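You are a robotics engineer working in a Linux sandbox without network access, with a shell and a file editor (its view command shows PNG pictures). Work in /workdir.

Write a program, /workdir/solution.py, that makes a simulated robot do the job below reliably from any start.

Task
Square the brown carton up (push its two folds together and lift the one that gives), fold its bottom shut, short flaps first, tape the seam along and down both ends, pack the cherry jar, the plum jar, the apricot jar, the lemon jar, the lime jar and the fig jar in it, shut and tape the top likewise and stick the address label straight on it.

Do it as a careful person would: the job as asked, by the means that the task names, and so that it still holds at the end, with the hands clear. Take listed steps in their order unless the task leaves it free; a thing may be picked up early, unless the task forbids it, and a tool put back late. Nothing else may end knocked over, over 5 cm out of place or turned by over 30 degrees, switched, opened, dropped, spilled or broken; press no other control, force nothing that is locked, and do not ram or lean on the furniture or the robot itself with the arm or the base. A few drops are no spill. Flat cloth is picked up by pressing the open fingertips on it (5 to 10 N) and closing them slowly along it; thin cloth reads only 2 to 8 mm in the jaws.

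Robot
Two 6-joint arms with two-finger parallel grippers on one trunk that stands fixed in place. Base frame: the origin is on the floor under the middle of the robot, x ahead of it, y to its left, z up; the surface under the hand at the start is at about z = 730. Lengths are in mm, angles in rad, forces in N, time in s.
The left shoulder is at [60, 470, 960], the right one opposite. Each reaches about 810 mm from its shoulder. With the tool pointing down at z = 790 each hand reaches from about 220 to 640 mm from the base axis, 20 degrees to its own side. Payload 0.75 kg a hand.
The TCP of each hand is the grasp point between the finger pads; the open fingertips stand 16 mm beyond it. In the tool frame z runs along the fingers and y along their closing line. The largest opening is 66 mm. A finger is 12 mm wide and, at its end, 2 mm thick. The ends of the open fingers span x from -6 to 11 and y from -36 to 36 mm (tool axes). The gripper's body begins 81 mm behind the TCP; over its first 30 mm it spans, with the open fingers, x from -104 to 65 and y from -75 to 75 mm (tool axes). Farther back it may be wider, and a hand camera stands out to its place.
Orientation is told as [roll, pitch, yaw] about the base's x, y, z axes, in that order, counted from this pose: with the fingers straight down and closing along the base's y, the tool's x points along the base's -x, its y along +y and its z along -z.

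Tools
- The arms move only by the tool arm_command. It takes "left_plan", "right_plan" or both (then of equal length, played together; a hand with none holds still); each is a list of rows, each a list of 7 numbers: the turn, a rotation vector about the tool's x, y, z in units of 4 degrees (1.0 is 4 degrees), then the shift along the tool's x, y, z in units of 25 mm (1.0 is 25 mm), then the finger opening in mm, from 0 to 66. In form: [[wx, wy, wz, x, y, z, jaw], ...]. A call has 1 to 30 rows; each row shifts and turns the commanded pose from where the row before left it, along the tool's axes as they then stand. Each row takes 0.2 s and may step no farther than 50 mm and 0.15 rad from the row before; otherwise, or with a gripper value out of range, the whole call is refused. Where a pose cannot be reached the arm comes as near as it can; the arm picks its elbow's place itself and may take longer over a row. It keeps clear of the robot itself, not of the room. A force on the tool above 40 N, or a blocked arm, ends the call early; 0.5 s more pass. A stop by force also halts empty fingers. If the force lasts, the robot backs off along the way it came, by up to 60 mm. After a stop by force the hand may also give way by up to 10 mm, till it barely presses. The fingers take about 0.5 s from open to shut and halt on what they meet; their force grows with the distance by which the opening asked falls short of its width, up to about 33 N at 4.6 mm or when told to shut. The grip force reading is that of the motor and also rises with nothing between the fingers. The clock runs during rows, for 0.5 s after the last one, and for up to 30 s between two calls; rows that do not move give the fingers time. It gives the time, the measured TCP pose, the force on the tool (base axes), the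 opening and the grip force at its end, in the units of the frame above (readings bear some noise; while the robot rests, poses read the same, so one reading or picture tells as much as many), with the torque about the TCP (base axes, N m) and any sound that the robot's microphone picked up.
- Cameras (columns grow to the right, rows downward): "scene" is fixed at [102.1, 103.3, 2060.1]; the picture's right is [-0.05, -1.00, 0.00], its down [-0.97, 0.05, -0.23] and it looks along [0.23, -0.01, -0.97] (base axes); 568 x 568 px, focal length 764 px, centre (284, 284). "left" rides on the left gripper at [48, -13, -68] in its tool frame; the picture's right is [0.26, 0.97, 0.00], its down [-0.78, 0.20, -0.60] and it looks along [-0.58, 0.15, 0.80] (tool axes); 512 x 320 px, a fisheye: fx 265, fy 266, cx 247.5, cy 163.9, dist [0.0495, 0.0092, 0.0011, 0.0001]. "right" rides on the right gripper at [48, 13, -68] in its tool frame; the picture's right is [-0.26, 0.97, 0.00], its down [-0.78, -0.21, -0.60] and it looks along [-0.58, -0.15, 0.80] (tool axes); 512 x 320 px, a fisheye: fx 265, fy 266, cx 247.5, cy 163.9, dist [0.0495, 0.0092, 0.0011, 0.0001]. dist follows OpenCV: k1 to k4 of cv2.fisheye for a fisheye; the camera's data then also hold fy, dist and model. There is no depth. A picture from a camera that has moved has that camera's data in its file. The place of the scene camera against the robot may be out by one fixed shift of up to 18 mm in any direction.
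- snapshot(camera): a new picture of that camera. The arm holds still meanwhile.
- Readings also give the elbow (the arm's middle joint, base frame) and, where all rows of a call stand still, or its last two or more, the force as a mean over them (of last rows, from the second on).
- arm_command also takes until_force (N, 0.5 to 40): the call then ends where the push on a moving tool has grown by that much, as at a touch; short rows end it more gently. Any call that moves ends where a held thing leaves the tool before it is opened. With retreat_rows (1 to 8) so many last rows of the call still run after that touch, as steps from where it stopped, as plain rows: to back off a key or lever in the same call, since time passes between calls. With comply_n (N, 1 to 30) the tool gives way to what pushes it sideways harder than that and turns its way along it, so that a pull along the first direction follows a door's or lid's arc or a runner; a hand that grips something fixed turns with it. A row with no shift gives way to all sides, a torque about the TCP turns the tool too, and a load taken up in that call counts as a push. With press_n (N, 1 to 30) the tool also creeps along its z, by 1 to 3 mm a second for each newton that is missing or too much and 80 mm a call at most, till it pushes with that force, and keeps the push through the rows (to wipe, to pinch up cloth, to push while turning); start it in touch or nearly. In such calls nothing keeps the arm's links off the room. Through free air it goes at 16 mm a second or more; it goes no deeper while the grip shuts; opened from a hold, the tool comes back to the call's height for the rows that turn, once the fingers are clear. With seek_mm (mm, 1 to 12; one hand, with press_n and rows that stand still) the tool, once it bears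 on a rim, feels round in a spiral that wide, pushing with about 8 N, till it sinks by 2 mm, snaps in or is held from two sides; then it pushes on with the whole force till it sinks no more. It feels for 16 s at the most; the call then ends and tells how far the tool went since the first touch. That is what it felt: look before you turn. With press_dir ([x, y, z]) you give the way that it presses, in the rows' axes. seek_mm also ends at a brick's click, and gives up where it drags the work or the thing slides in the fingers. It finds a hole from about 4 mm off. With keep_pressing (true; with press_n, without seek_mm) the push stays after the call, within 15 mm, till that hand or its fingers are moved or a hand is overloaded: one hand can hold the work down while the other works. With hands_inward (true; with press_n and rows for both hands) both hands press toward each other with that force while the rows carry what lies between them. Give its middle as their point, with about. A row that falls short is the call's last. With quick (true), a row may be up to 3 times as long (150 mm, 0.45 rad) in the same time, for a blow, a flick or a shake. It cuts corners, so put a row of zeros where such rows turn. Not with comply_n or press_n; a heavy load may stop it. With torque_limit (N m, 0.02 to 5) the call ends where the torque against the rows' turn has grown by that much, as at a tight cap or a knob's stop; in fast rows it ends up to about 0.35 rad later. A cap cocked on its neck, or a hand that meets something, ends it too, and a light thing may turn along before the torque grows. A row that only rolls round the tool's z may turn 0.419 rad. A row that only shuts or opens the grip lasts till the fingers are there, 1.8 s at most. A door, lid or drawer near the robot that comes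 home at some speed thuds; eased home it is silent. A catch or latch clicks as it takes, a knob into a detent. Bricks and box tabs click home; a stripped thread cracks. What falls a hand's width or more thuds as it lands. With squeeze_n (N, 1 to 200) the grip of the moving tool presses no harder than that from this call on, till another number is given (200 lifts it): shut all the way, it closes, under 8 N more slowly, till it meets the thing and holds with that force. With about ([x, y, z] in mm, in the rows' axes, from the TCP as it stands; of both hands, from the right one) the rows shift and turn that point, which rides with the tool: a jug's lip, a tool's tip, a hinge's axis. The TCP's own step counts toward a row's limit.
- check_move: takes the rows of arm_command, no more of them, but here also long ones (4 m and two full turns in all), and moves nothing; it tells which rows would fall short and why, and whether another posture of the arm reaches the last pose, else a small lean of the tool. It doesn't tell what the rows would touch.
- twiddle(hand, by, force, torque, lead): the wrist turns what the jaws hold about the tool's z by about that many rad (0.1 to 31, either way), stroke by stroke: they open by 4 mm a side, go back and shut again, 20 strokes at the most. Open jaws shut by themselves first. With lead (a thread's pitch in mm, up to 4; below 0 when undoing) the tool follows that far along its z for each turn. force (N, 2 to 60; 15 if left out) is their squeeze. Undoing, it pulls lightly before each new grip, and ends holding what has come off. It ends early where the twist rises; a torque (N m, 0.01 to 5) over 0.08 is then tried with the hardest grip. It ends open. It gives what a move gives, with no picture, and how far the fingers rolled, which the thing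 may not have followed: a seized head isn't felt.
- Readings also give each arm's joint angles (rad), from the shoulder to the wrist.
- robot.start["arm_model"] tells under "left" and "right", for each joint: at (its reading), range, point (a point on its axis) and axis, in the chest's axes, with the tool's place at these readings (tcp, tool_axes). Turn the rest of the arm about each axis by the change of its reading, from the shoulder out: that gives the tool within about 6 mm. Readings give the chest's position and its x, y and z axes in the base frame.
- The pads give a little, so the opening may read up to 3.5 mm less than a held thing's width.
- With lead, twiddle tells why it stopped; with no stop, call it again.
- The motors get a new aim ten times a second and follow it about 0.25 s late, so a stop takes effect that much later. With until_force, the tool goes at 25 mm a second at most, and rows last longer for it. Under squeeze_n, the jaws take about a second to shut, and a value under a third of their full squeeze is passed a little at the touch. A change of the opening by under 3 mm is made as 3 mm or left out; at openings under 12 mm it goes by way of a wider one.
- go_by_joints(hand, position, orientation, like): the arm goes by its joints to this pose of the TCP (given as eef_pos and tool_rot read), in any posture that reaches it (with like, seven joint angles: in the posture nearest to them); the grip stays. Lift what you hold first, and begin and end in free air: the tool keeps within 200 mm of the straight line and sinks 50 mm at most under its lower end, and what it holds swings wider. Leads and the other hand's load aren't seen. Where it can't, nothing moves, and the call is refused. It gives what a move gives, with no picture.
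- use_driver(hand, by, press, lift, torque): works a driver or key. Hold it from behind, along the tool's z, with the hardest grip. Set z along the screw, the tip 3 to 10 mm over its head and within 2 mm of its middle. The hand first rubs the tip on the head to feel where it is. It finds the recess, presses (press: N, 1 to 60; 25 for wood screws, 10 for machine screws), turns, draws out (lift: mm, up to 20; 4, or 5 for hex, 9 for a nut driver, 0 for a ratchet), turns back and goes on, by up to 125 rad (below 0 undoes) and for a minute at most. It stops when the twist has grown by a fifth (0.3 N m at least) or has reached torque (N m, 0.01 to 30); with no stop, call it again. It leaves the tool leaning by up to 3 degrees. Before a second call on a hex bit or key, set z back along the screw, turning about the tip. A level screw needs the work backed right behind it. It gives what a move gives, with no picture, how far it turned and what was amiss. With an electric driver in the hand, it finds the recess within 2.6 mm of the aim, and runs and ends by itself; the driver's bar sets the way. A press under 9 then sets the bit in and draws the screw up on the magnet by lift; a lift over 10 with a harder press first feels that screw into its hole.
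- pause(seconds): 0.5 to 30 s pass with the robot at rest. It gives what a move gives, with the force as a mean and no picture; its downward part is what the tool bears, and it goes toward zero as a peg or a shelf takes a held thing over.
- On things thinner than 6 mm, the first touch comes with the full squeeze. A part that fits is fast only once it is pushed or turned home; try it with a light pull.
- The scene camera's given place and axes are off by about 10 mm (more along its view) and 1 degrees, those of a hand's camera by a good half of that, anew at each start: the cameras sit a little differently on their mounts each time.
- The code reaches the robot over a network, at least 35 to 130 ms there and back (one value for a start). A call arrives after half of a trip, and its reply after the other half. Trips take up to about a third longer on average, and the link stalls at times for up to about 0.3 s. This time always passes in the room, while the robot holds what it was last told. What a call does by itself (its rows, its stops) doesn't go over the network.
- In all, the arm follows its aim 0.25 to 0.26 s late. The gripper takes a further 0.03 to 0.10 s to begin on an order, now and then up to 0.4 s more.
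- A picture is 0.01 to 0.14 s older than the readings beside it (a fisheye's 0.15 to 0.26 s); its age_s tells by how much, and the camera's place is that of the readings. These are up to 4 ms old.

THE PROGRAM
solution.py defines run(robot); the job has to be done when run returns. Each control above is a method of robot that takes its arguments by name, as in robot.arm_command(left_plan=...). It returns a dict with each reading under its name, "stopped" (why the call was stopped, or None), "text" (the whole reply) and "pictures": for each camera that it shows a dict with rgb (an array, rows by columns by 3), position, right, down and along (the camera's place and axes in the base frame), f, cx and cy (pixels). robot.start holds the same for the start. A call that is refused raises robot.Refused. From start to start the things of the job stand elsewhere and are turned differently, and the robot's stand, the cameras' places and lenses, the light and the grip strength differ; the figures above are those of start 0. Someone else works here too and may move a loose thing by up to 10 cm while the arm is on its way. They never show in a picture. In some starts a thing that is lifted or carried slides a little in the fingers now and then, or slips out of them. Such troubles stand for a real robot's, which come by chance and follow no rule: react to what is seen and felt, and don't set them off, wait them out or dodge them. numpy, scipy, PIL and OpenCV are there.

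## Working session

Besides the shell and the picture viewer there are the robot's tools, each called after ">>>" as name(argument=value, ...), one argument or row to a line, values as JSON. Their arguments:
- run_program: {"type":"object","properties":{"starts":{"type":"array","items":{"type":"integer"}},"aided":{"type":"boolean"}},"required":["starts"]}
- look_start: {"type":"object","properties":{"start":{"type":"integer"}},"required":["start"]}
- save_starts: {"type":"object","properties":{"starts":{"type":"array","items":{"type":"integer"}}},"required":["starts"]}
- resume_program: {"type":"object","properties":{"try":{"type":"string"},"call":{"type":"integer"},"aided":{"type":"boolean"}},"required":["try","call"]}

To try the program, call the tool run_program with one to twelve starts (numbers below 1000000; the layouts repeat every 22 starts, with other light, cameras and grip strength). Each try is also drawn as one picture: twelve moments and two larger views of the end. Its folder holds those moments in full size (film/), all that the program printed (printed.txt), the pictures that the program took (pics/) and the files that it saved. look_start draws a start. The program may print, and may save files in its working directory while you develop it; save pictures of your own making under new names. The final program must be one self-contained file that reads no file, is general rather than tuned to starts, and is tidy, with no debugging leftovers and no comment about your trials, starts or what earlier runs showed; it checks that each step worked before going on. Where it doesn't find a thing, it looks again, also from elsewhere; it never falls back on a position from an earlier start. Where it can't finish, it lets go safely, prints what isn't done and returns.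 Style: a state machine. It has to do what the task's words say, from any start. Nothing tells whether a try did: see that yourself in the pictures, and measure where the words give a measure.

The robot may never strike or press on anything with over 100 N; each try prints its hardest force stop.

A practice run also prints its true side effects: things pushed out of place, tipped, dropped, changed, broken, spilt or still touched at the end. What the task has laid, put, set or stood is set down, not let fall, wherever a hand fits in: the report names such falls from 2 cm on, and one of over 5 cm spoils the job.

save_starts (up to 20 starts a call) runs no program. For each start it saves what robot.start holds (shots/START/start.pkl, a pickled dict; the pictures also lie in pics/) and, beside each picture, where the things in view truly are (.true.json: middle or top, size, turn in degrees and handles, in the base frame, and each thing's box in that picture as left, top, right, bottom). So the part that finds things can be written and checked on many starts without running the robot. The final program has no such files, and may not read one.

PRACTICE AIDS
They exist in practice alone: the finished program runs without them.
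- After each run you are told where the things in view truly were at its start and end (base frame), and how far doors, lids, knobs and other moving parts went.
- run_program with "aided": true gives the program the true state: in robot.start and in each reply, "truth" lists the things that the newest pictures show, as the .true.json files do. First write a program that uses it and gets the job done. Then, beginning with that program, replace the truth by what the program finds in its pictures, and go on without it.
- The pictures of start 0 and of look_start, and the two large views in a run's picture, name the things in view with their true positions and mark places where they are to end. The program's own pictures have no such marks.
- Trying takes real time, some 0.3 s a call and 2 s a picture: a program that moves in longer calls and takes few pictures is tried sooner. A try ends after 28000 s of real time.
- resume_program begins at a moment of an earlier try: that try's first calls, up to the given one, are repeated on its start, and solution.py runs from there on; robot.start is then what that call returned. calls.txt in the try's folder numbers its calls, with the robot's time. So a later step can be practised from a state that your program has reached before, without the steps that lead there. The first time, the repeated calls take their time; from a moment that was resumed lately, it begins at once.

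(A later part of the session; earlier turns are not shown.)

```bash
cd /workdir; wc -l src/*.py dev/*.py; cat src/a_core.py
```

```text
   480 src/a_core.py
   183 src/b_jars.py
    79 src/c_fit.py
   185 src/c_travel.py
   161 src/d_carton.py
   102 src/e_gun.py
    78 src/e_label.py
   937 src/f_job.py
    71 dev/box.py
    45 dev/calfit.py
     7 dev/crop.py
    23 dev/dbg.py
    45 dev/design.py
    42 dev/dry.py
    28 dev/dry_stubs.py
    20 dev/e1.py
    29 dev/e10.py
    16 dev/e11.py
    16 dev/e12.py
    31 dev/e13.py
    25 dev/e14.py
    15 dev/e15.py
    13 dev/e16.py
    22 dev/e17.py
    17 dev/e18.py
    26 dev/e19.py
    19 dev/e2.py
    30 dev/e20.py
    33 dev/e21.py
    25 dev/e22.py
    16 dev/e23.py
    21 dev/e24.py
    22 dev/e25.py
    23 dev/e26.py
    19 dev/e3.py
    11 dev/e4.py
    18 dev/e5.py
    18 dev/e6.py
    16 dev/e7.py
     6 dev/e8.py
    24 dev/e9.py
    26 dev/env.py
    10 dev/f1.py
    26 dev/f2.py
    14 dev/fric.py
    11 dev/g1.py
    36 dev/g2.py
    13 dev/g3.py
    17 dev/g4.py
    16 dev/g5.py
    18 dev/g6.py
     7 dev/g7.py
     8 dev/g8.py
    29 dev/gun.py
   168 dev/harness.py
    30 dev/l1.py
    21 dev/layouts.py
   179 dev/lib.py
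    13 dev/mk.py
    27 dev/q1.py
     6 dev/q2.py
    25 dev/s1.py
    22 dev/s2.py
    15 dev/s3.py
    14 dev/s4.py
    11 dev/s5.py
    12 dev/s6.py
     9 dev/s7.py
    17 dev/s8.py
    10 dev/s9.py
    37 dev/scan.py
    15 dev/sheet.py
    12 dev/show.py
    15 dev/stiff.py
     5 dev/t_a.py
    15 dev/t_cal.py
    11 dev/t_cal2.py
    15 dev/t_fing.py
    16 dev/t_fit.py
    22 dev/t_flip.py
     8 dev/t_gun.py
    11 dev/t_gun2.py
     8 dev/t_label.py
    21 dev/t_lids.py
    21 dev/t_mod.py
    49 dev/t_pack.py
    13 dev/t_plan.py
    25 dev/tools.py
    15 dev/tp.py
    15 dev/x1.py
    10 dev/x10.py
    36 dev/x11.py
    16 dev/x2.py
    18 dev/x3.py
    18 dev/x4.py
     4 dev/x5.py
    22 dev/x6.py
     8 dev/x7.py
     5 dev/x8.py
    10 dev/x9.py
  4303 total
"""Set up a flat carton, tape its bottom, pack six jars, tape its top and label it.

Lengths are in mm and in the base frame; poses are 4 x 4 matrices.
"""
import math
import re
from collections import Counter
from contextlib import suppress
from functools import cached_property

import cv2
import numpy as np
from scipy.optimize import least_squares

# ---------------------------------------------------------------- geometry

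TABLE = 730.0
X, Y, Z = np.eye(3)
DOWN = np.diag([-1.0, 1.0, -1.0])
SIDE = {'left': 1.0, 'right': -1.0}
NO_PUSH = np.zeros(3)


def vec(*values):
    return np.array(values, float)


def unit(v):
    return np.asarray(v, float) / np.linalg.norm(v)


def cross(a, b):
    return vec(a[1] * b[2] - a[2] * b[1], a[2] * b[0] - a[0] * b[2], a[0] * b[1] - a[1] * b[0])


def sin(deg):
    return math.sin(math.radians(deg))


def cos(deg):
    return math.cos(math.radians(deg))


def wrap(deg, period=360.0):
    return (deg + period / 2) % period - period / 2


def heading(v):
    return math.degrees(math.atan2(v[1], v[0]))


def level(deg):
    return vec(cos(deg), sin(deg), 0)


def spin(w):
    """The rotation matrix of a rotation vector."""
    return cv2.Rodrigues(np.array(w, float))[0]


def turn(axis, deg):
    return spin(unit(axis) * math.radians(deg))


def rotvec(R):
    w = vec(R[2, 1] - R[1, 2], R[0, 2] - R[2, 0], R[1, 0] - R[0, 1]) / 2
    s, c = np.linalg.norm(w), (np.trace(R) - 1) / 2
    if s < 1e-6:
        return w if c > 0 else cv2.Rodrigues(np.array(R))[0].ravel()
    return w * math.atan2(s, c) / s


def pose(p, R=np.eye(3)):
    T = np.eye(4)
    T[:3, :3], T[:3, 3] = R, p
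    return T


def inv(T):
    return pose(-T[:3, :3].T @ T[:3, 3], T[:3, :3].T)


def apply(T, p):
    return np.asarray(p, float) @ T[:3, :3].T + T[:3, 3]


def shifted(T, d):
    return pose(T[:3, 3] + d, T[:3, :3])


def backed(T, mm):
    """The tool pose drawn back along its fingers."""
    return shifted(T, -mm * T[:3, 2])


def about(p, axis, deg):
    R = turn(axis, deg)
    return pose(np.asarray(p) - R @ p, R)


def aim(z, y):
    """Tool axes with the fingers along z, closing as nearly as may be along y."""
    z = unit(z)
    y = unit(np.asarray(y, float) - z * np.dot(y, z))
    return np.column_stack([cross(y, z), y, z])


def leaning(d, deg):
    """The direction that leans from straight down toward the level direction d."""
    return unit(d) * sin(deg) - Z * cos(deg)


def tip(p, R):
    """The tool pose that has its fingertips at p."""
    return pose(np.asarray(p, float) - 16 * R[:, 2], R)


def blend(A, B, t):
    return pose(A[:3, 3] + t * (B[:3, 3] - A[:3, 3]), A[:3, :3] @ spin(t * rotvec(A[:3, :3].T @ B[:3, :3])))


def apart(A, B):
    """Distance and angle (degrees) between two poses."""
    return np.linalg.norm(A[:3, 3] - B[:3, 3]), math.degrees(np.linalg.norm(rotvec(A[:3, :3].T @ B[:3, :3])))


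def steps(A, B, mm, deg):
    distance, angle = apart(A, B)
    return max(1, math.ceil(max(distance / mm, angle / deg) - 1e-6))


def between(A, B, n):
    return [blend(A, B, (i + 1) / n) for i in range(n)]


class Trouble(Exception):
    """A step did not work out."""


class OutOfReach(Trouble):
    """An arm cannot do what was planned; nothing has moved."""


# ---------------------------------------------------------------- kinematics

RANGE = np.array([[-3.054, 3.054], [-1.815, 1.221], [0.35, 3.106], [-3.054, 3.054], [-1.832, 2.199], [-3.054, 3.054]])
UPPER_ARM, FOREARM, HAND, ELBOW_BEND = 305.94, 300.0, 200.0, 0.1974
PLAY = np.radians([0.22, 1.05, 0.52, 0.17, 0.26, 0.24])  # friction lets a joint trail its aim by this much
SAG = np.radians([0, 0.3, 0.1, 0, 0, 0])
STIFFNESS = vec(200, 185, 400, 65, 250, 30)  # N m / rad


def shoulder(side):
    return vec(60, 470 * SIDE[side], 960)


def roll_z(a):
    c, s = math.cos(a), math.sin(a)
    return np.array([[c, -s, 0], [s, c, 0], [0, 0, 1]])


def pitch_y(a):
    c, s = math.cos(a), math.sin(a)
    return np.array([[c, 0, s], [0, 1, 0], [-s, 0, c]])


def chain(side, q):
    """The tool pose, and a point and the direction of each joint's axis."""
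    s, base = -SIDE[side], shoulder(side)
    waist = roll_z(s * q[0])
    elbow = base + waist @ pitch_y(q[1] + ELBOW_BEND)[:, 2] * UPPER_ARM
    fore = waist @ pitch_y(q[1] + q[2]) @ roll_z(s * q[3])
    wrist = elbow + fore[:, 2] * FOREARM
    R = fore @ pitch_y(q[4]) @ roll_z(s * q[5])
    axes = [s * Z, waist[:, 1], waist[:, 1], s * fore[:, 2], fore[:, 1], s * R[:, 2]]
    return pose(wrist + R[:, 2] * HAND, R), np.array([base, base, elbow, wrist, wrist, wrist]), np.array(axes)


def forward(side, q):
    return chain(side, q)[0]


def jacobian(side, q):
    """How the TCP shifts (m) and turns with each joint."""
    T, points, axes = chain(side, q)
    return np.vstack([np.cross(axes, T[:3, 3] - points).T / 1000, axes.T])


def postures(side, T):
    """The two sets of joint angles that give the pose; none if it is too far."""
    s = -SIDE[side]
    w = T[:3, 3] - HAND * T[:3, 2] - shoulder(side)
    d = np.linalg.norm(w)
    if not 20 < d < UPPER_ARM + FOREARM - 0.01:
        return []
    waist = math.atan2(w[1], w[0])
    lift = math.atan2(math.hypot(w[0], w[1]), w[2]) - math.acos((UPPER_ARM ** 2 + d ** 2 - FOREARM ** 2) / (2 * UPPER_ARM * d))
    bend = math.pi - math.acos((UPPER_ARM ** 2 + FOREARM ** 2 - d ** 2) / (2 * UPPER_ARM * FOREARM))
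    M = (roll_z(waist) @ pitch_y(lift + bend)).T @ T[:3, :3]
    return [vec(s * waist, lift - ELBOW_BEND, bend + ELBOW_BEND, s * math.atan2(k * M[1, 2], k * M[0, 2]),
                k * math.acos(min(1, max(-1, M[2, 2]))), s * math.atan2(k * M[2, 1], -k * M[2, 0])) for k in (1, -1)]


def nearest_posture(side, T, q):
    options = postures(side, T)
    for option in options:
        option[[3, 5]] += 2 * math.pi * np.round((q - option)[[3, 5]] / (2 * math.pi))
    return min(options, key=lambda option: np.abs(option - q).sum(), default=None)


def wrist_bend(a, b):
    """On the step between two postures: the least bend of the wrist, and how much the hand swings about it."""
    first, last = (q[4] * vec(math.cos(q[3]), math.sin(q[3])) for q in (a, b))
    swing = last - first
    return np.linalg.norm(first + swing * np.clip(-first @ swing / (swing @ swing + 1e-12), 0, 1)), np.linalg.norm(swing)


def hasty(a, b):
    """Whether the step between two postures is too long for one row; a nearly straight wrist needs very short ones."""
    bend, swing = wrist_bend(a, b)
    return np.abs(a - b).max() > 0.3 or bend < 0.13 and swing > 0.015


def margin(side, q):
    """Room (rad) to the joints' ends and, in like measure, before the left elbow swings out to the room's wall."""
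    if q is None:
        return -1.0
    outward = -math.sin(q[0]) * math.sin(q[1] + ELBOW_BEND) * UPPER_ARM if side == 'left' and q[0] > 0 else 0
    return min(np.min(q - RANGE[:, 0]), np.min(RANGE[:, 1] - q), (60 - outward) / 100)


# ---------------------------------------------------------------- pictures

def _mount(position, right, down):
    z = unit(cross(right, down))
    return pose(position, aim(z, down))


MOUNT = {'left': _mount([47.6, -12.6, -67.3], [0.26, 0.97, 0], [-0.78, 0.2, -0.6]),
         'right': _mount([47.6, 12.6, -68.9], [-0.26, 0.97, 0], [-0.78, -0.21, -0.6])}


def viewpoint(side, target, direction, distance, right):
    """The tool pose from which the hand's camera looks at the target."""
    z = unit(direction)
    return pose(np.asarray(target) - distance * z, aim(z, cross(z, right))) @ inv(MOUNT[side])


class Picture:
    def __init__(self, camera, data):
        self.camera, self.rgb = camera, np.ascontiguousarray(data['rgb'], np.uint8)
        self.fisheye = data.get('model') == 'fisheye'
        self.T = self.told = pose(data['position'], aim(data['along'], data['down']))
        self.focal, self.centre = vec(data['f'], data.get('fy', data['f'])), vec(data['cx'], data['cy'])
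        self.dist = np.asarray(data.get('dist', [0] * 4), float)

    def project(self, points, T=None):
        T = self.T if T is None else T
        p = (np.asarray(points, float) - T[:3, 3]) @ T[:3, :3]
        if not self.fisheye:
            return self.centre + self.focal * p[..., :2] / np.maximum(p[..., 2:], 1.0)
        r = np.maximum(np.hypot(p[..., 0], p[..., 1]), 1e-9)
        angle = np.arctan2(r, p[..., 2])
        return self.centre + self.focal * p[..., :2] * (angle * np.polyval([*self.dist[::-1], 1], angle ** 2) / r)[..., None]

    def shows(self, pixels, border=2):
        return np.all((pixels >= border) & (pixels <= np.array(self.rgb.shape[1::-1]) - 1 - border), axis=-1)


def sample(image, pixels, border=cv2.BORDER_REPLICATE):
    """An image's values at a two-dimensional array of pixel places."""
    return cv2.remap(image, *np.moveaxis(np.float32(pixels), -1, 0).copy(), cv2.INTER_LINEAR, borderMode=border)


# ---------------------------------------------------------------- the arms

class Arm:
    """What is known of one arm. Its angles are the true ones: the readings plus an offset."""

    def __init__(self, side, reading):
        self.side, self.offset, self.mount = side, np.zeros(6), np.eye(4)
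        self.jaw = reading[side + '_finger_gap']
        self.read(reading)
        self.restart()

    def read(self, reading):
        roll, pitch, yaw = reading[self.side + '_tool_rot']
        self.told = pose(reading[self.side + '_eef_pos'], roll_z(yaw) @ pitch_y(pitch) @ spin(X * roll) @ DOWN)
        self.angles = np.delete(reading[self.side + '_joint angles'], 2)
        self.gap, self.force = reading[self.side + '_finger_gap'], vec(*reading[self.side + '_force'])

    def restart(self):
        """Take the present pose as the commanded one."""
        self.sent, self.goal = self.told, self.q
        self.way, self.trim, self.push, self.bearing = np.zeros(6), np.zeros(6), np.zeros(3), np.zeros(3)

    @property
    def q(self):
        return self.angles + self.offset

    @property
    def at(self):
        return self.corrected(self.told, self.angles)

    @property
    def aimed(self):
        return forward(self.side, self.goal)

    def corrected(self, told, angles):
        return told @ inv(forward(self.side, angles)) @ forward(self.side, angles + self.offset)

    def follow_wrist(self):
        """A wrist that came near straight may have gone on bent the other way."""
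        if np.abs(self.goal - self.q).max() > 1.5:
            self.goal, self.trim = nearest_posture(self.side, self.aimed, self.q), np.zeros(6)

    def note_way(self, change):
        self.way = np.clip(self.way + change / np.maximum(0.004, PLAY / 4), -1, 1)

    def command_for(self, q, push):
        """The pose to send so that the joints come to q and the tool's bearing point pushes with that force."""
        self.note_way(q - self.goal)
        self.goal = q
        lever = forward(self.side, q)[:3, :3] @ self.bearing / 1000
        strain = jacobian(self.side, q).T @ np.append(push, cross(lever, push)) / STIFFNESS
        return forward(self.side, q - self.offset + self.trim + PLAY * self.way - SAG + strain)


class Rig:
    """Moves the two arms to true poses, and takes pictures with true camera places."""

    def __init__(self, robot):
        self.robot, self.reading = robot, robot.start
        self.arms = {side: Arm(side, robot.start) for side in SIDE}
        self.scene_shift = np.eye(4)
        self.heard, self.still = Counter(), True
        self.unsure = set()  # the arms whose commanded pose is known only roughly, since a stop

    def __getitem__(self, side):
        return self.arms[side]

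    def call(self, name, **arguments):
        try:
            self.reading = getattr(self.robot, name)(**arguments)
        except self.robot.Refused as refusal:
            raise Trouble(f'{name} was refused: {refusal}') from refusal
        self.still = name == 'pause' or self.still and name == 'snapshot'
        if 'left_eef_pos' in self.reading:
            for arm in self.arms.values():
                arm.read(self.reading)
        self.heard.update({sound for sound in ('rip', 'snap') for line in self.reading['text'].split('\n')
                           if line.startswith('heard') and sound in line})
        return self.reading

    def picture(self, camera):
        if not self.still and camera != 'scene':
            self.call('pause', seconds=0.5)
        picture = Picture(camera, self.call('snapshot', camera=camera)['pictures'][camera])
        picture.angles = None if camera == 'scene' else self[camera].angles
        self.place(picture)
        return picture

    def place(self, picture):
        if picture.camera == 'scene':
            picture.T = picture.told @ self.scene_shift
        else:
            arm = self[picture.camera]
            picture.T = forward(arm.side, picture.angles + arm.offset) @ MOUNT[arm.side] @ arm.mount

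    def move(self, mm=40.0, deg=7.0, jaw=None, push=None, hold=0, **paths):
        """Take one hand or both in straight lines through poses, at mm and deg a row at the most."""
        paths = {side: [path] if isinstance(path, np.ndarray) else list(path) for side, path in paths.items()}
        legs = max(map(len, paths.values()))
        poses = {side: [self[side].aimed] for side in paths}
        for leg in range(legs):
            ends = {side: path[min(leg, len(path) - 1)] for side, path in paths.items()}
            n = max(steps(poses[side][-1], ends[side], mm, deg) for side in paths)
            for side in paths:
                poses[side] += between(poses[side][-1], ends[side], n)
        tracks, row = {side: [self[side].goal] for side in paths}, 1
        while row < len(poses[side]):
            ahead = {side: nearest_posture(side, poses[side][row], tracks[side][-1]) for side in paths}
            for side, q in ahead.items():
                if q is None or margin(side, q - self[side].offset) < 0.02:
                    raise OutOfReach(f'the {side} hand cannot reach {np.round(poses[side][row][:3, 3])}')
            if any(hasty(tracks[side][-1], q) and steps(*poses[side][row - 1:row + 1], 1, 0.3) > 1 for side, q in ahead.items()):
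                for P in poses.values():
                    P.insert(row, blend(P[row - 1], P[row], 0.5))
                continue
            tracks, row = {side: tracks[side] + [q] for side, q in ahead.items()}, row + 1
        self.play({side: track[1:] for side, track in tracks.items()}, jaw, push, hold)

    def play(self, tracks, jaw=None, push=None, hold=0):
        """Go through equally long lists of postures; the push changes evenly on the way."""
        poses = {}
        for side, track in tracks.items():
            arm = self[side]
            pushes = np.linspace(arm.push, self.pick(push, side, arm.push), len(track) + 1)[1:]
            poses[side] = [arm.command_for(q, force) for q, force in zip(track, pushes)]
            poses[side] += poses[side][-1:] * hold
            arm.push, arm.jaw = pushes[-1], self.pick(jaw, side, arm.jaw)
        ahead = [dict(zip(poses, stop)) for stop in zip(*poses.values())]
        while ahead:
            ahead = self.send(ahead)
        for side in tracks:
            self[side].follow_wrist()

    def send(self, stops):
        """Make one call's worth of the way through the stops, each a pose for every hand that moves. Gives the stops that are left."""
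        rows = [{side: self[side].sent for side in stops[0]}]
        for stop in stops:
            n = max(steps(rows[-1][side], T, 49, 8.5) for side, T in stop.items())
            rows += [{side: blend(rows[-1][side], T, (i + 1) / n) for side, T in stop.items()} for i in range(n)]
        plans = {side + '_plan': [self.row(side, A[side], B[side]) for A, B in zip(rows, rows[1:31])] for side in stops[0]}
        unsure, self.unsure = self.unsure, set(SIDE)
        reply = self.call('arm_command', **plans)
        if not reply['stopped'] and 'short by' not in reply['text']:
            self.unsure = unsure
            for side, T in rows[:31][-1].items():
                self[side].sent = T
            return rows[31:]
        slid = re.search(r'row (\d+) \((left|right) hand\): the held thing left', reply['stopped'] or '')
        if slid and self[slid[2]].jaw > 0:  # a flap has slid between fingers that were not meant to hold it
            for side in (*stops[0], slid[2]):
                self[side].sent = self[side].told
            return rows[int(slid[1]):]
        for side in stops[0]:
            self[side].restart()
        raise Trouble(f"a move was cut short: {reply['stopped'] or 'out of reach'}")

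    def row(self, side, A, B):
        D = inv(A) @ B
        return np.round([*np.degrees(rotvec(D[:3, :3])) / 4, *D[:3, 3] / 25, self[side].jaw], 6).tolist()

    @staticmethod
    def pick(value, side, default):
        value = value.get(side) if isinstance(value, dict) else value
        return default if value is None else value

    def grip(self, side, jaw, hold=0):
        self.play({side: [self[side].goal]}, jaw, None, hold)

    def settle(self, *sides, within=1.5):
        """In free air, trim the commands till the hands are where they are meant to be."""
        for _ in range(3):
            off = [side for side in sides if apart(self[side].at, self[side].aimed)[0] > within]
            if not off:
                return
            for side in off:
                arm = self[side]
                wanted, now = arm.aimed, arm.at
                miss = np.append((wanted - now)[:3, 3] / 1000, rotvec(wanted[:3, :3] @ now[:3, :3].T))
                error = np.clip(np.linalg.lstsq(jacobian(side, arm.goal), miss, rcond=0.03)[0], -0.05, 0.05)
                error[np.abs(error) < 0.0015] = 0
                arm.trim = arm.trim + error
                arm.way = np.where(error == 0, arm.way, np.sign(error))
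            self.play({side: [self[side].goal] for side in off})

    def touch_down(self, *sides, reach=7):
        """Creep on downward, in steps, till each hand sinks no more. Gives how far below its present aim each one rests."""
        start, met = {side: self[side].aimed[2, 3] for side in sides}, {}
        for _ in range(reach):
            before = {side: self[side].at[2, 3] for side in sides if side not in met}
            self.move(**{side: shifted(self[side].aimed, -3 * Z) for side in before}, hold=1)
            for side, height in before.items():
                now = self[side].at[2, 3]
                if height - now < 1.2 and now - self[side].aimed[2, 3] > 2:
                    met[side] = start[side] - now
            if len(met) == len(sides):
                return [met[side] for side in sides]
        raise Trouble('nothing was felt under the hand')

    def go_by_joints(self, side, q):
        arm = self[side]
        T = forward(side, q - arm.offset)
        R = T[:3, :3] @ DOWN
        self.call('go_by_joints', hand=side, position=T[:3, 3].tolist(), like=np.insert(q - arm.offset, 2, 0).tolist(),
                  orientation=[math.atan2(R[2, 1], R[2, 2]), -math.asin(np.clip(R[2, 0], -1, 1)), math.atan2(R[1, 0], R[0, 0])])
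        arm.restart()
        self.unsure.discard(side)
```

```bash
cd /workdir; cat src/c_travel.py
```

```text
# ---------------------------------------------------------------- travel through free air

PARK = vec(0.55, -0.35, 1.93, 0, 1.56, 0)
# Balls that cover a hand: x, y, z in tool axes, and the radius.
HAND_BALLS = np.array([[2, -34, 8, 9], [2, 34, 8, 9], [-6, -42, -35, 20], [-6, 42, -35, 20], [-8, -58, -92, 22], [-8, 58, -92, 22],
                       [-8, 0, -105, 36], [47, 0, -84, 22], [-80, 0, -100, 30], [0, 0, -155, 45], [0, 0, -205, 45]], float)


class Block:
    """A box-shaped obstacle: its pose and its half sizes, and a radius by which it is larger all round."""

    def __init__(self, T, half, radius=0.0):
        self.into, self.half, self.radius = inv(T), np.asarray(half, float), radius

    def distance(self, points):
        out = np.abs(apply(self.into, points)) - self.half
        return np.linalg.norm(np.maximum(out, 0), axis=-1) + np.minimum(out.max(-1), 0) - self.radius


def is_clear(path, blocks, balls=HAND_BALLS):
    """Whether the hand keeps off the blocks in all of these poses."""
    points = np.array([apply(T, balls[:, :3]) for T in path])
    return all(np.min(block.distance(points) - balls[:, 3]) > 4 for block in blocks)


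ROOM = [Block(pose([500, 0, 640]), [900, 900, 140]),  # the table and the low things on it
        Block(pose([0, 0, 740]), [172, 900, 98]),  # the robot's stand
        Block(pose([790, 350, 800], turn(Y, 35)), [70, 330, 250])]  # the leaflet


def arm_balls(side, q, load=()):
    T, joints, _ = chain(side, q)
    balls = np.vstack([HAND_BALLS, *load])
    forearm = np.linspace(joints[2], joints[3], 4, endpoint=False)
    return np.vstack([apply(T, balls[:, :3]), forearm]), np.append(balls[:, 3], [42] * 4)


def other(side):
    return 'right' if side == 'left' else 'left'


class Traveller(Rig):
    """A rig that finds its own way between the places where it works."""

    def __init__(self, robot):
        super().__init__(robot)
        self.blocks, self.loads = {}, {side: () for side in SIDE}

    def clearance(self, side, q, beside=None):
        points, radii = arm_balls(side, q, self.loads[side])
        room = min(np.min(block.distance(points) - radii) for block in [*ROOM, *self.blocks.values()])
        theirs, sizes = arm_balls(other(side), self[other(side)].goal if beside is None else beside, self.loads[other(side)])
        return min(room, np.min(np.linalg.norm(points[:, None] - theirs, axis=-1) - radii[:, None] - sizes))

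    def ease(self, side, q, path):
        """The least margin from the joints' ends, a straight wrist and the furniture on the way from posture q through the poses."""
        worst = 0.35
        for A, B in zip(path[:1] + path, path):
            for T in between(A, B, steps(A, B, 40, 8)):
                last, q = q, nearest_posture(side, T, q)
                if q is None:
                    return -1.0
                points, radii = arm_balls(side, q - self[side].offset, self.loads[side])
                room = min(np.min(block.distance(points) - radii) for block in ROOM[1:])
                worst = min(worst, margin(side, q - self[side].offset), 2 * wrist_bend(last, q)[0] - 0.1, 0.1 + room / 100)
        return worst

    def best(self, side, path):
        return max((self.ease(side, q, path) for q in postures(side, path[0])), default=-1)

    def can(self, side, paths, least=0.25):
        return any(self.ease(side, q, path) > least for path in paths for q in postures(side, path[0])[:1])

    def prefer(self, side, paths):
        """The first of the paths that the arm follows with ease; all of them if there is no such one."""
        return next(([path] for path in paths if self.can(side, [path], 0.2)), paths)

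    def entry(self, side, paths):
        """Of equally good paths, the one that the arm follows best, and the posture in which to begin it."""
        options = []
        for path in paths:
            for q in postures(side, path[0]):
                room = self.ease(side, q, path)
                if room > 0.04:
                    flipped = q[4] < 0.15
                    options.append((room * 8 - np.abs(q - PARK)[3:].sum() / 3 - 2 * flipped, q, path))
        if not options:
            raise OutOfReach(f'the {side} hand has no way to work at {np.round(paths[0][0][:3, 3])}')
        return max(options, key=lambda option: option[0])[1:]

    def raised(self, side, q, height):
        """Postures that have the tool of posture q higher up."""
        T = forward(side, q)
        options = [nearest_posture(side, shifted(T, (max(height - T[2, 3], 0)) * Z + toward), q)
                   for toward in (0 * Z, 70 * unit((shoulder(side) - T[:3, 3]) * (1, 1, 0)))]
        return [option for option in options if margin(side, option) > 0.08 and option[4] * q[4] > 0][:1]

    def route(self, side, q):
        start = self[side].goal
        routes = [[q]]
        for height in (940, 1040, 1120):
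            up, down = self.raised(side, start, height), self.raised(side, q, height)
            routes += [down + [q], up + [q], up + down + [q], up + [PARK] + down + [q]]
        floor = min(20, self.clearance(side, start) - 2, self.clearance(side, q) - 2)

        def cost(stops):
            legs = list(zip([start] + stops, stops))
            room = min(self.clearance(side, p) for a, b in legs for p in np.linspace(a, b, 11))
            return max(floor - room, 0) + sum(np.max(np.abs(b - a) * (2, 2, 2, 1, 1, 1)) + 0.1 for a, b in legs)

        return min(routes, key=cost)

    def track(self, side, stops):
        """The postures, row by row, on the way through the stops."""
        track, pace = [self[side].goal], 0.65 if len(self.loads[side]) else 1.0
        for q in stops:
            n = max(steps(forward(side, track[-1]), forward(side, q), 42 * pace, 7.5 * pace), math.ceil(np.abs(q - track[-1]).max() / 0.2))
            track += list(np.linspace(track[-1], q, n + 1)[1:])
        return track[1:]

    def follow(self, side, stops, jaw):
        """Go through the stops. Rows cannot take the wrist through straight, so there it goes by its joints."""
        start, ahead = self[side].goal, []
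        for stop in stops:
            if start[4] * stop[4] < 0:
                straight, bend = start + (stop - start) * start[4] / (start[4] - stop[4]), np.eye(6)[4] * np.sign(stop[4])
                self.play({side: self.track(side, ahead + [straight - 0.3 * bend])}, jaw, NO_PUSH)
                self.go_by_joints(side, straight + 0.3 * bend)
                ahead = []
            start, ahead = stop, ahead + [stop]
        self.play({side: self.track(side, ahead)}, jaw, NO_PUSH)

    def travel(self, jaw=None, **goals):
        """Bring one hand or both to postures, keeping clear of the room and of each other."""
        if len(goals) == 2 and all(q[4] * self[side].goal[4] > 0 for side, q in goals.items()):
            tracks = {side: self.track(side, self.route(side, q)) for side, q in goals.items()}
            n = max(map(len, tracks.values()))
            tracks = {side: track + track[-1:] * (n - len(track)) for side, track in tracks.items()}
            apiece = min(self.clearance(side, q, PARK) for side in tracks for q in tracks[side])
            if min(self.clearance('left', a, b) for a, b in zip(tracks['left'], tracks['right'])) > min(15, apiece - 1):
                return self.play(tracks, jaw, NO_PUSH)
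        for side in sorted(goals, key=lambda side: -self.clearance(side, goals[side])):
            self.follow(side, self.route(side, goals[side]), jaw)

    def begin(self, jaw=None, **choices):
        """Travel to the first pose of the best of each hand's paths. Gives the paths that were chosen."""
        chosen = {side: self.entry(side, paths) for side, paths in choices.items()}
        self.travel(jaw, **{side: q for side, (q, _) in chosen.items()})
        self.settle(*chosen)
        return [path for _, path in chosen.values()]

    def park(self, *sides):
        goals = {side: PARK for side in sides or SIDE if np.abs(self[side].goal - PARK).max() > 0.05}
        if goals:
            self.travel(**goals)
        for side in sorted(self.unsure.intersection(goals)):
            self.go_by_joints(side, PARK)

    def peek(self, target, distance=360):
        """Pictures of a place from those of the empty hands that can have it in view above their open fingers."""
        goals = dict.fromkeys(SIDE, PARK)
        for side in SIDE:
            toward = unit((target - shoulder(side)) * (1, 1, 0))
            views = [pose(target - far * leaning(toward, tilt), aim(leaning(toward, tilt - 21), cross(Z, toward)))
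                     for far in (distance, 0.8 * distance) for tilt in (32, 44, 20, 56, 8, 68, -5)]
            goals[side] = next((q for T in views for q in postures(side, T)[:1]
                                if self.ease(side, q, [T]) > 0.15 and self.clearance(side, q, goals[other(side)]) > 25), PARK)
        self.travel(66, **goals)
        return [self.picture(side) for side in SIDE if goals[side] is not PARK]

    def back_off(self, side, away):
        """Draw a hand away from whatever it touches, and then up, as far as it goes with ease."""
        arm = self[side]
        home = unit((shoulder(side) - arm.aimed[:3, 3]) * (1, 1, 0))
        firsts = [shifted(arm.aimed, share * away + inward * home) for share, inward in ((1, 0), (0.6, 0), (0.6, 15), (0.3, 25))]
        paths = [[first, shifted(first, rise * Z + inward * home)] for first in firsts for rise in (100, 50, 10) for inward in (0, 35)]
        with suppress(OutOfReach):
            self.move(**{side: max(paths, key=lambda path: min(self.ease(side, arm.goal, path), 0.06))}, mm=15)


def either_roll(path):
    """A path, and the same with the fingers changing places."""
    return [list(path), [T @ pose(0 * Z, turn(Z, 180)) for T in path]]
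```

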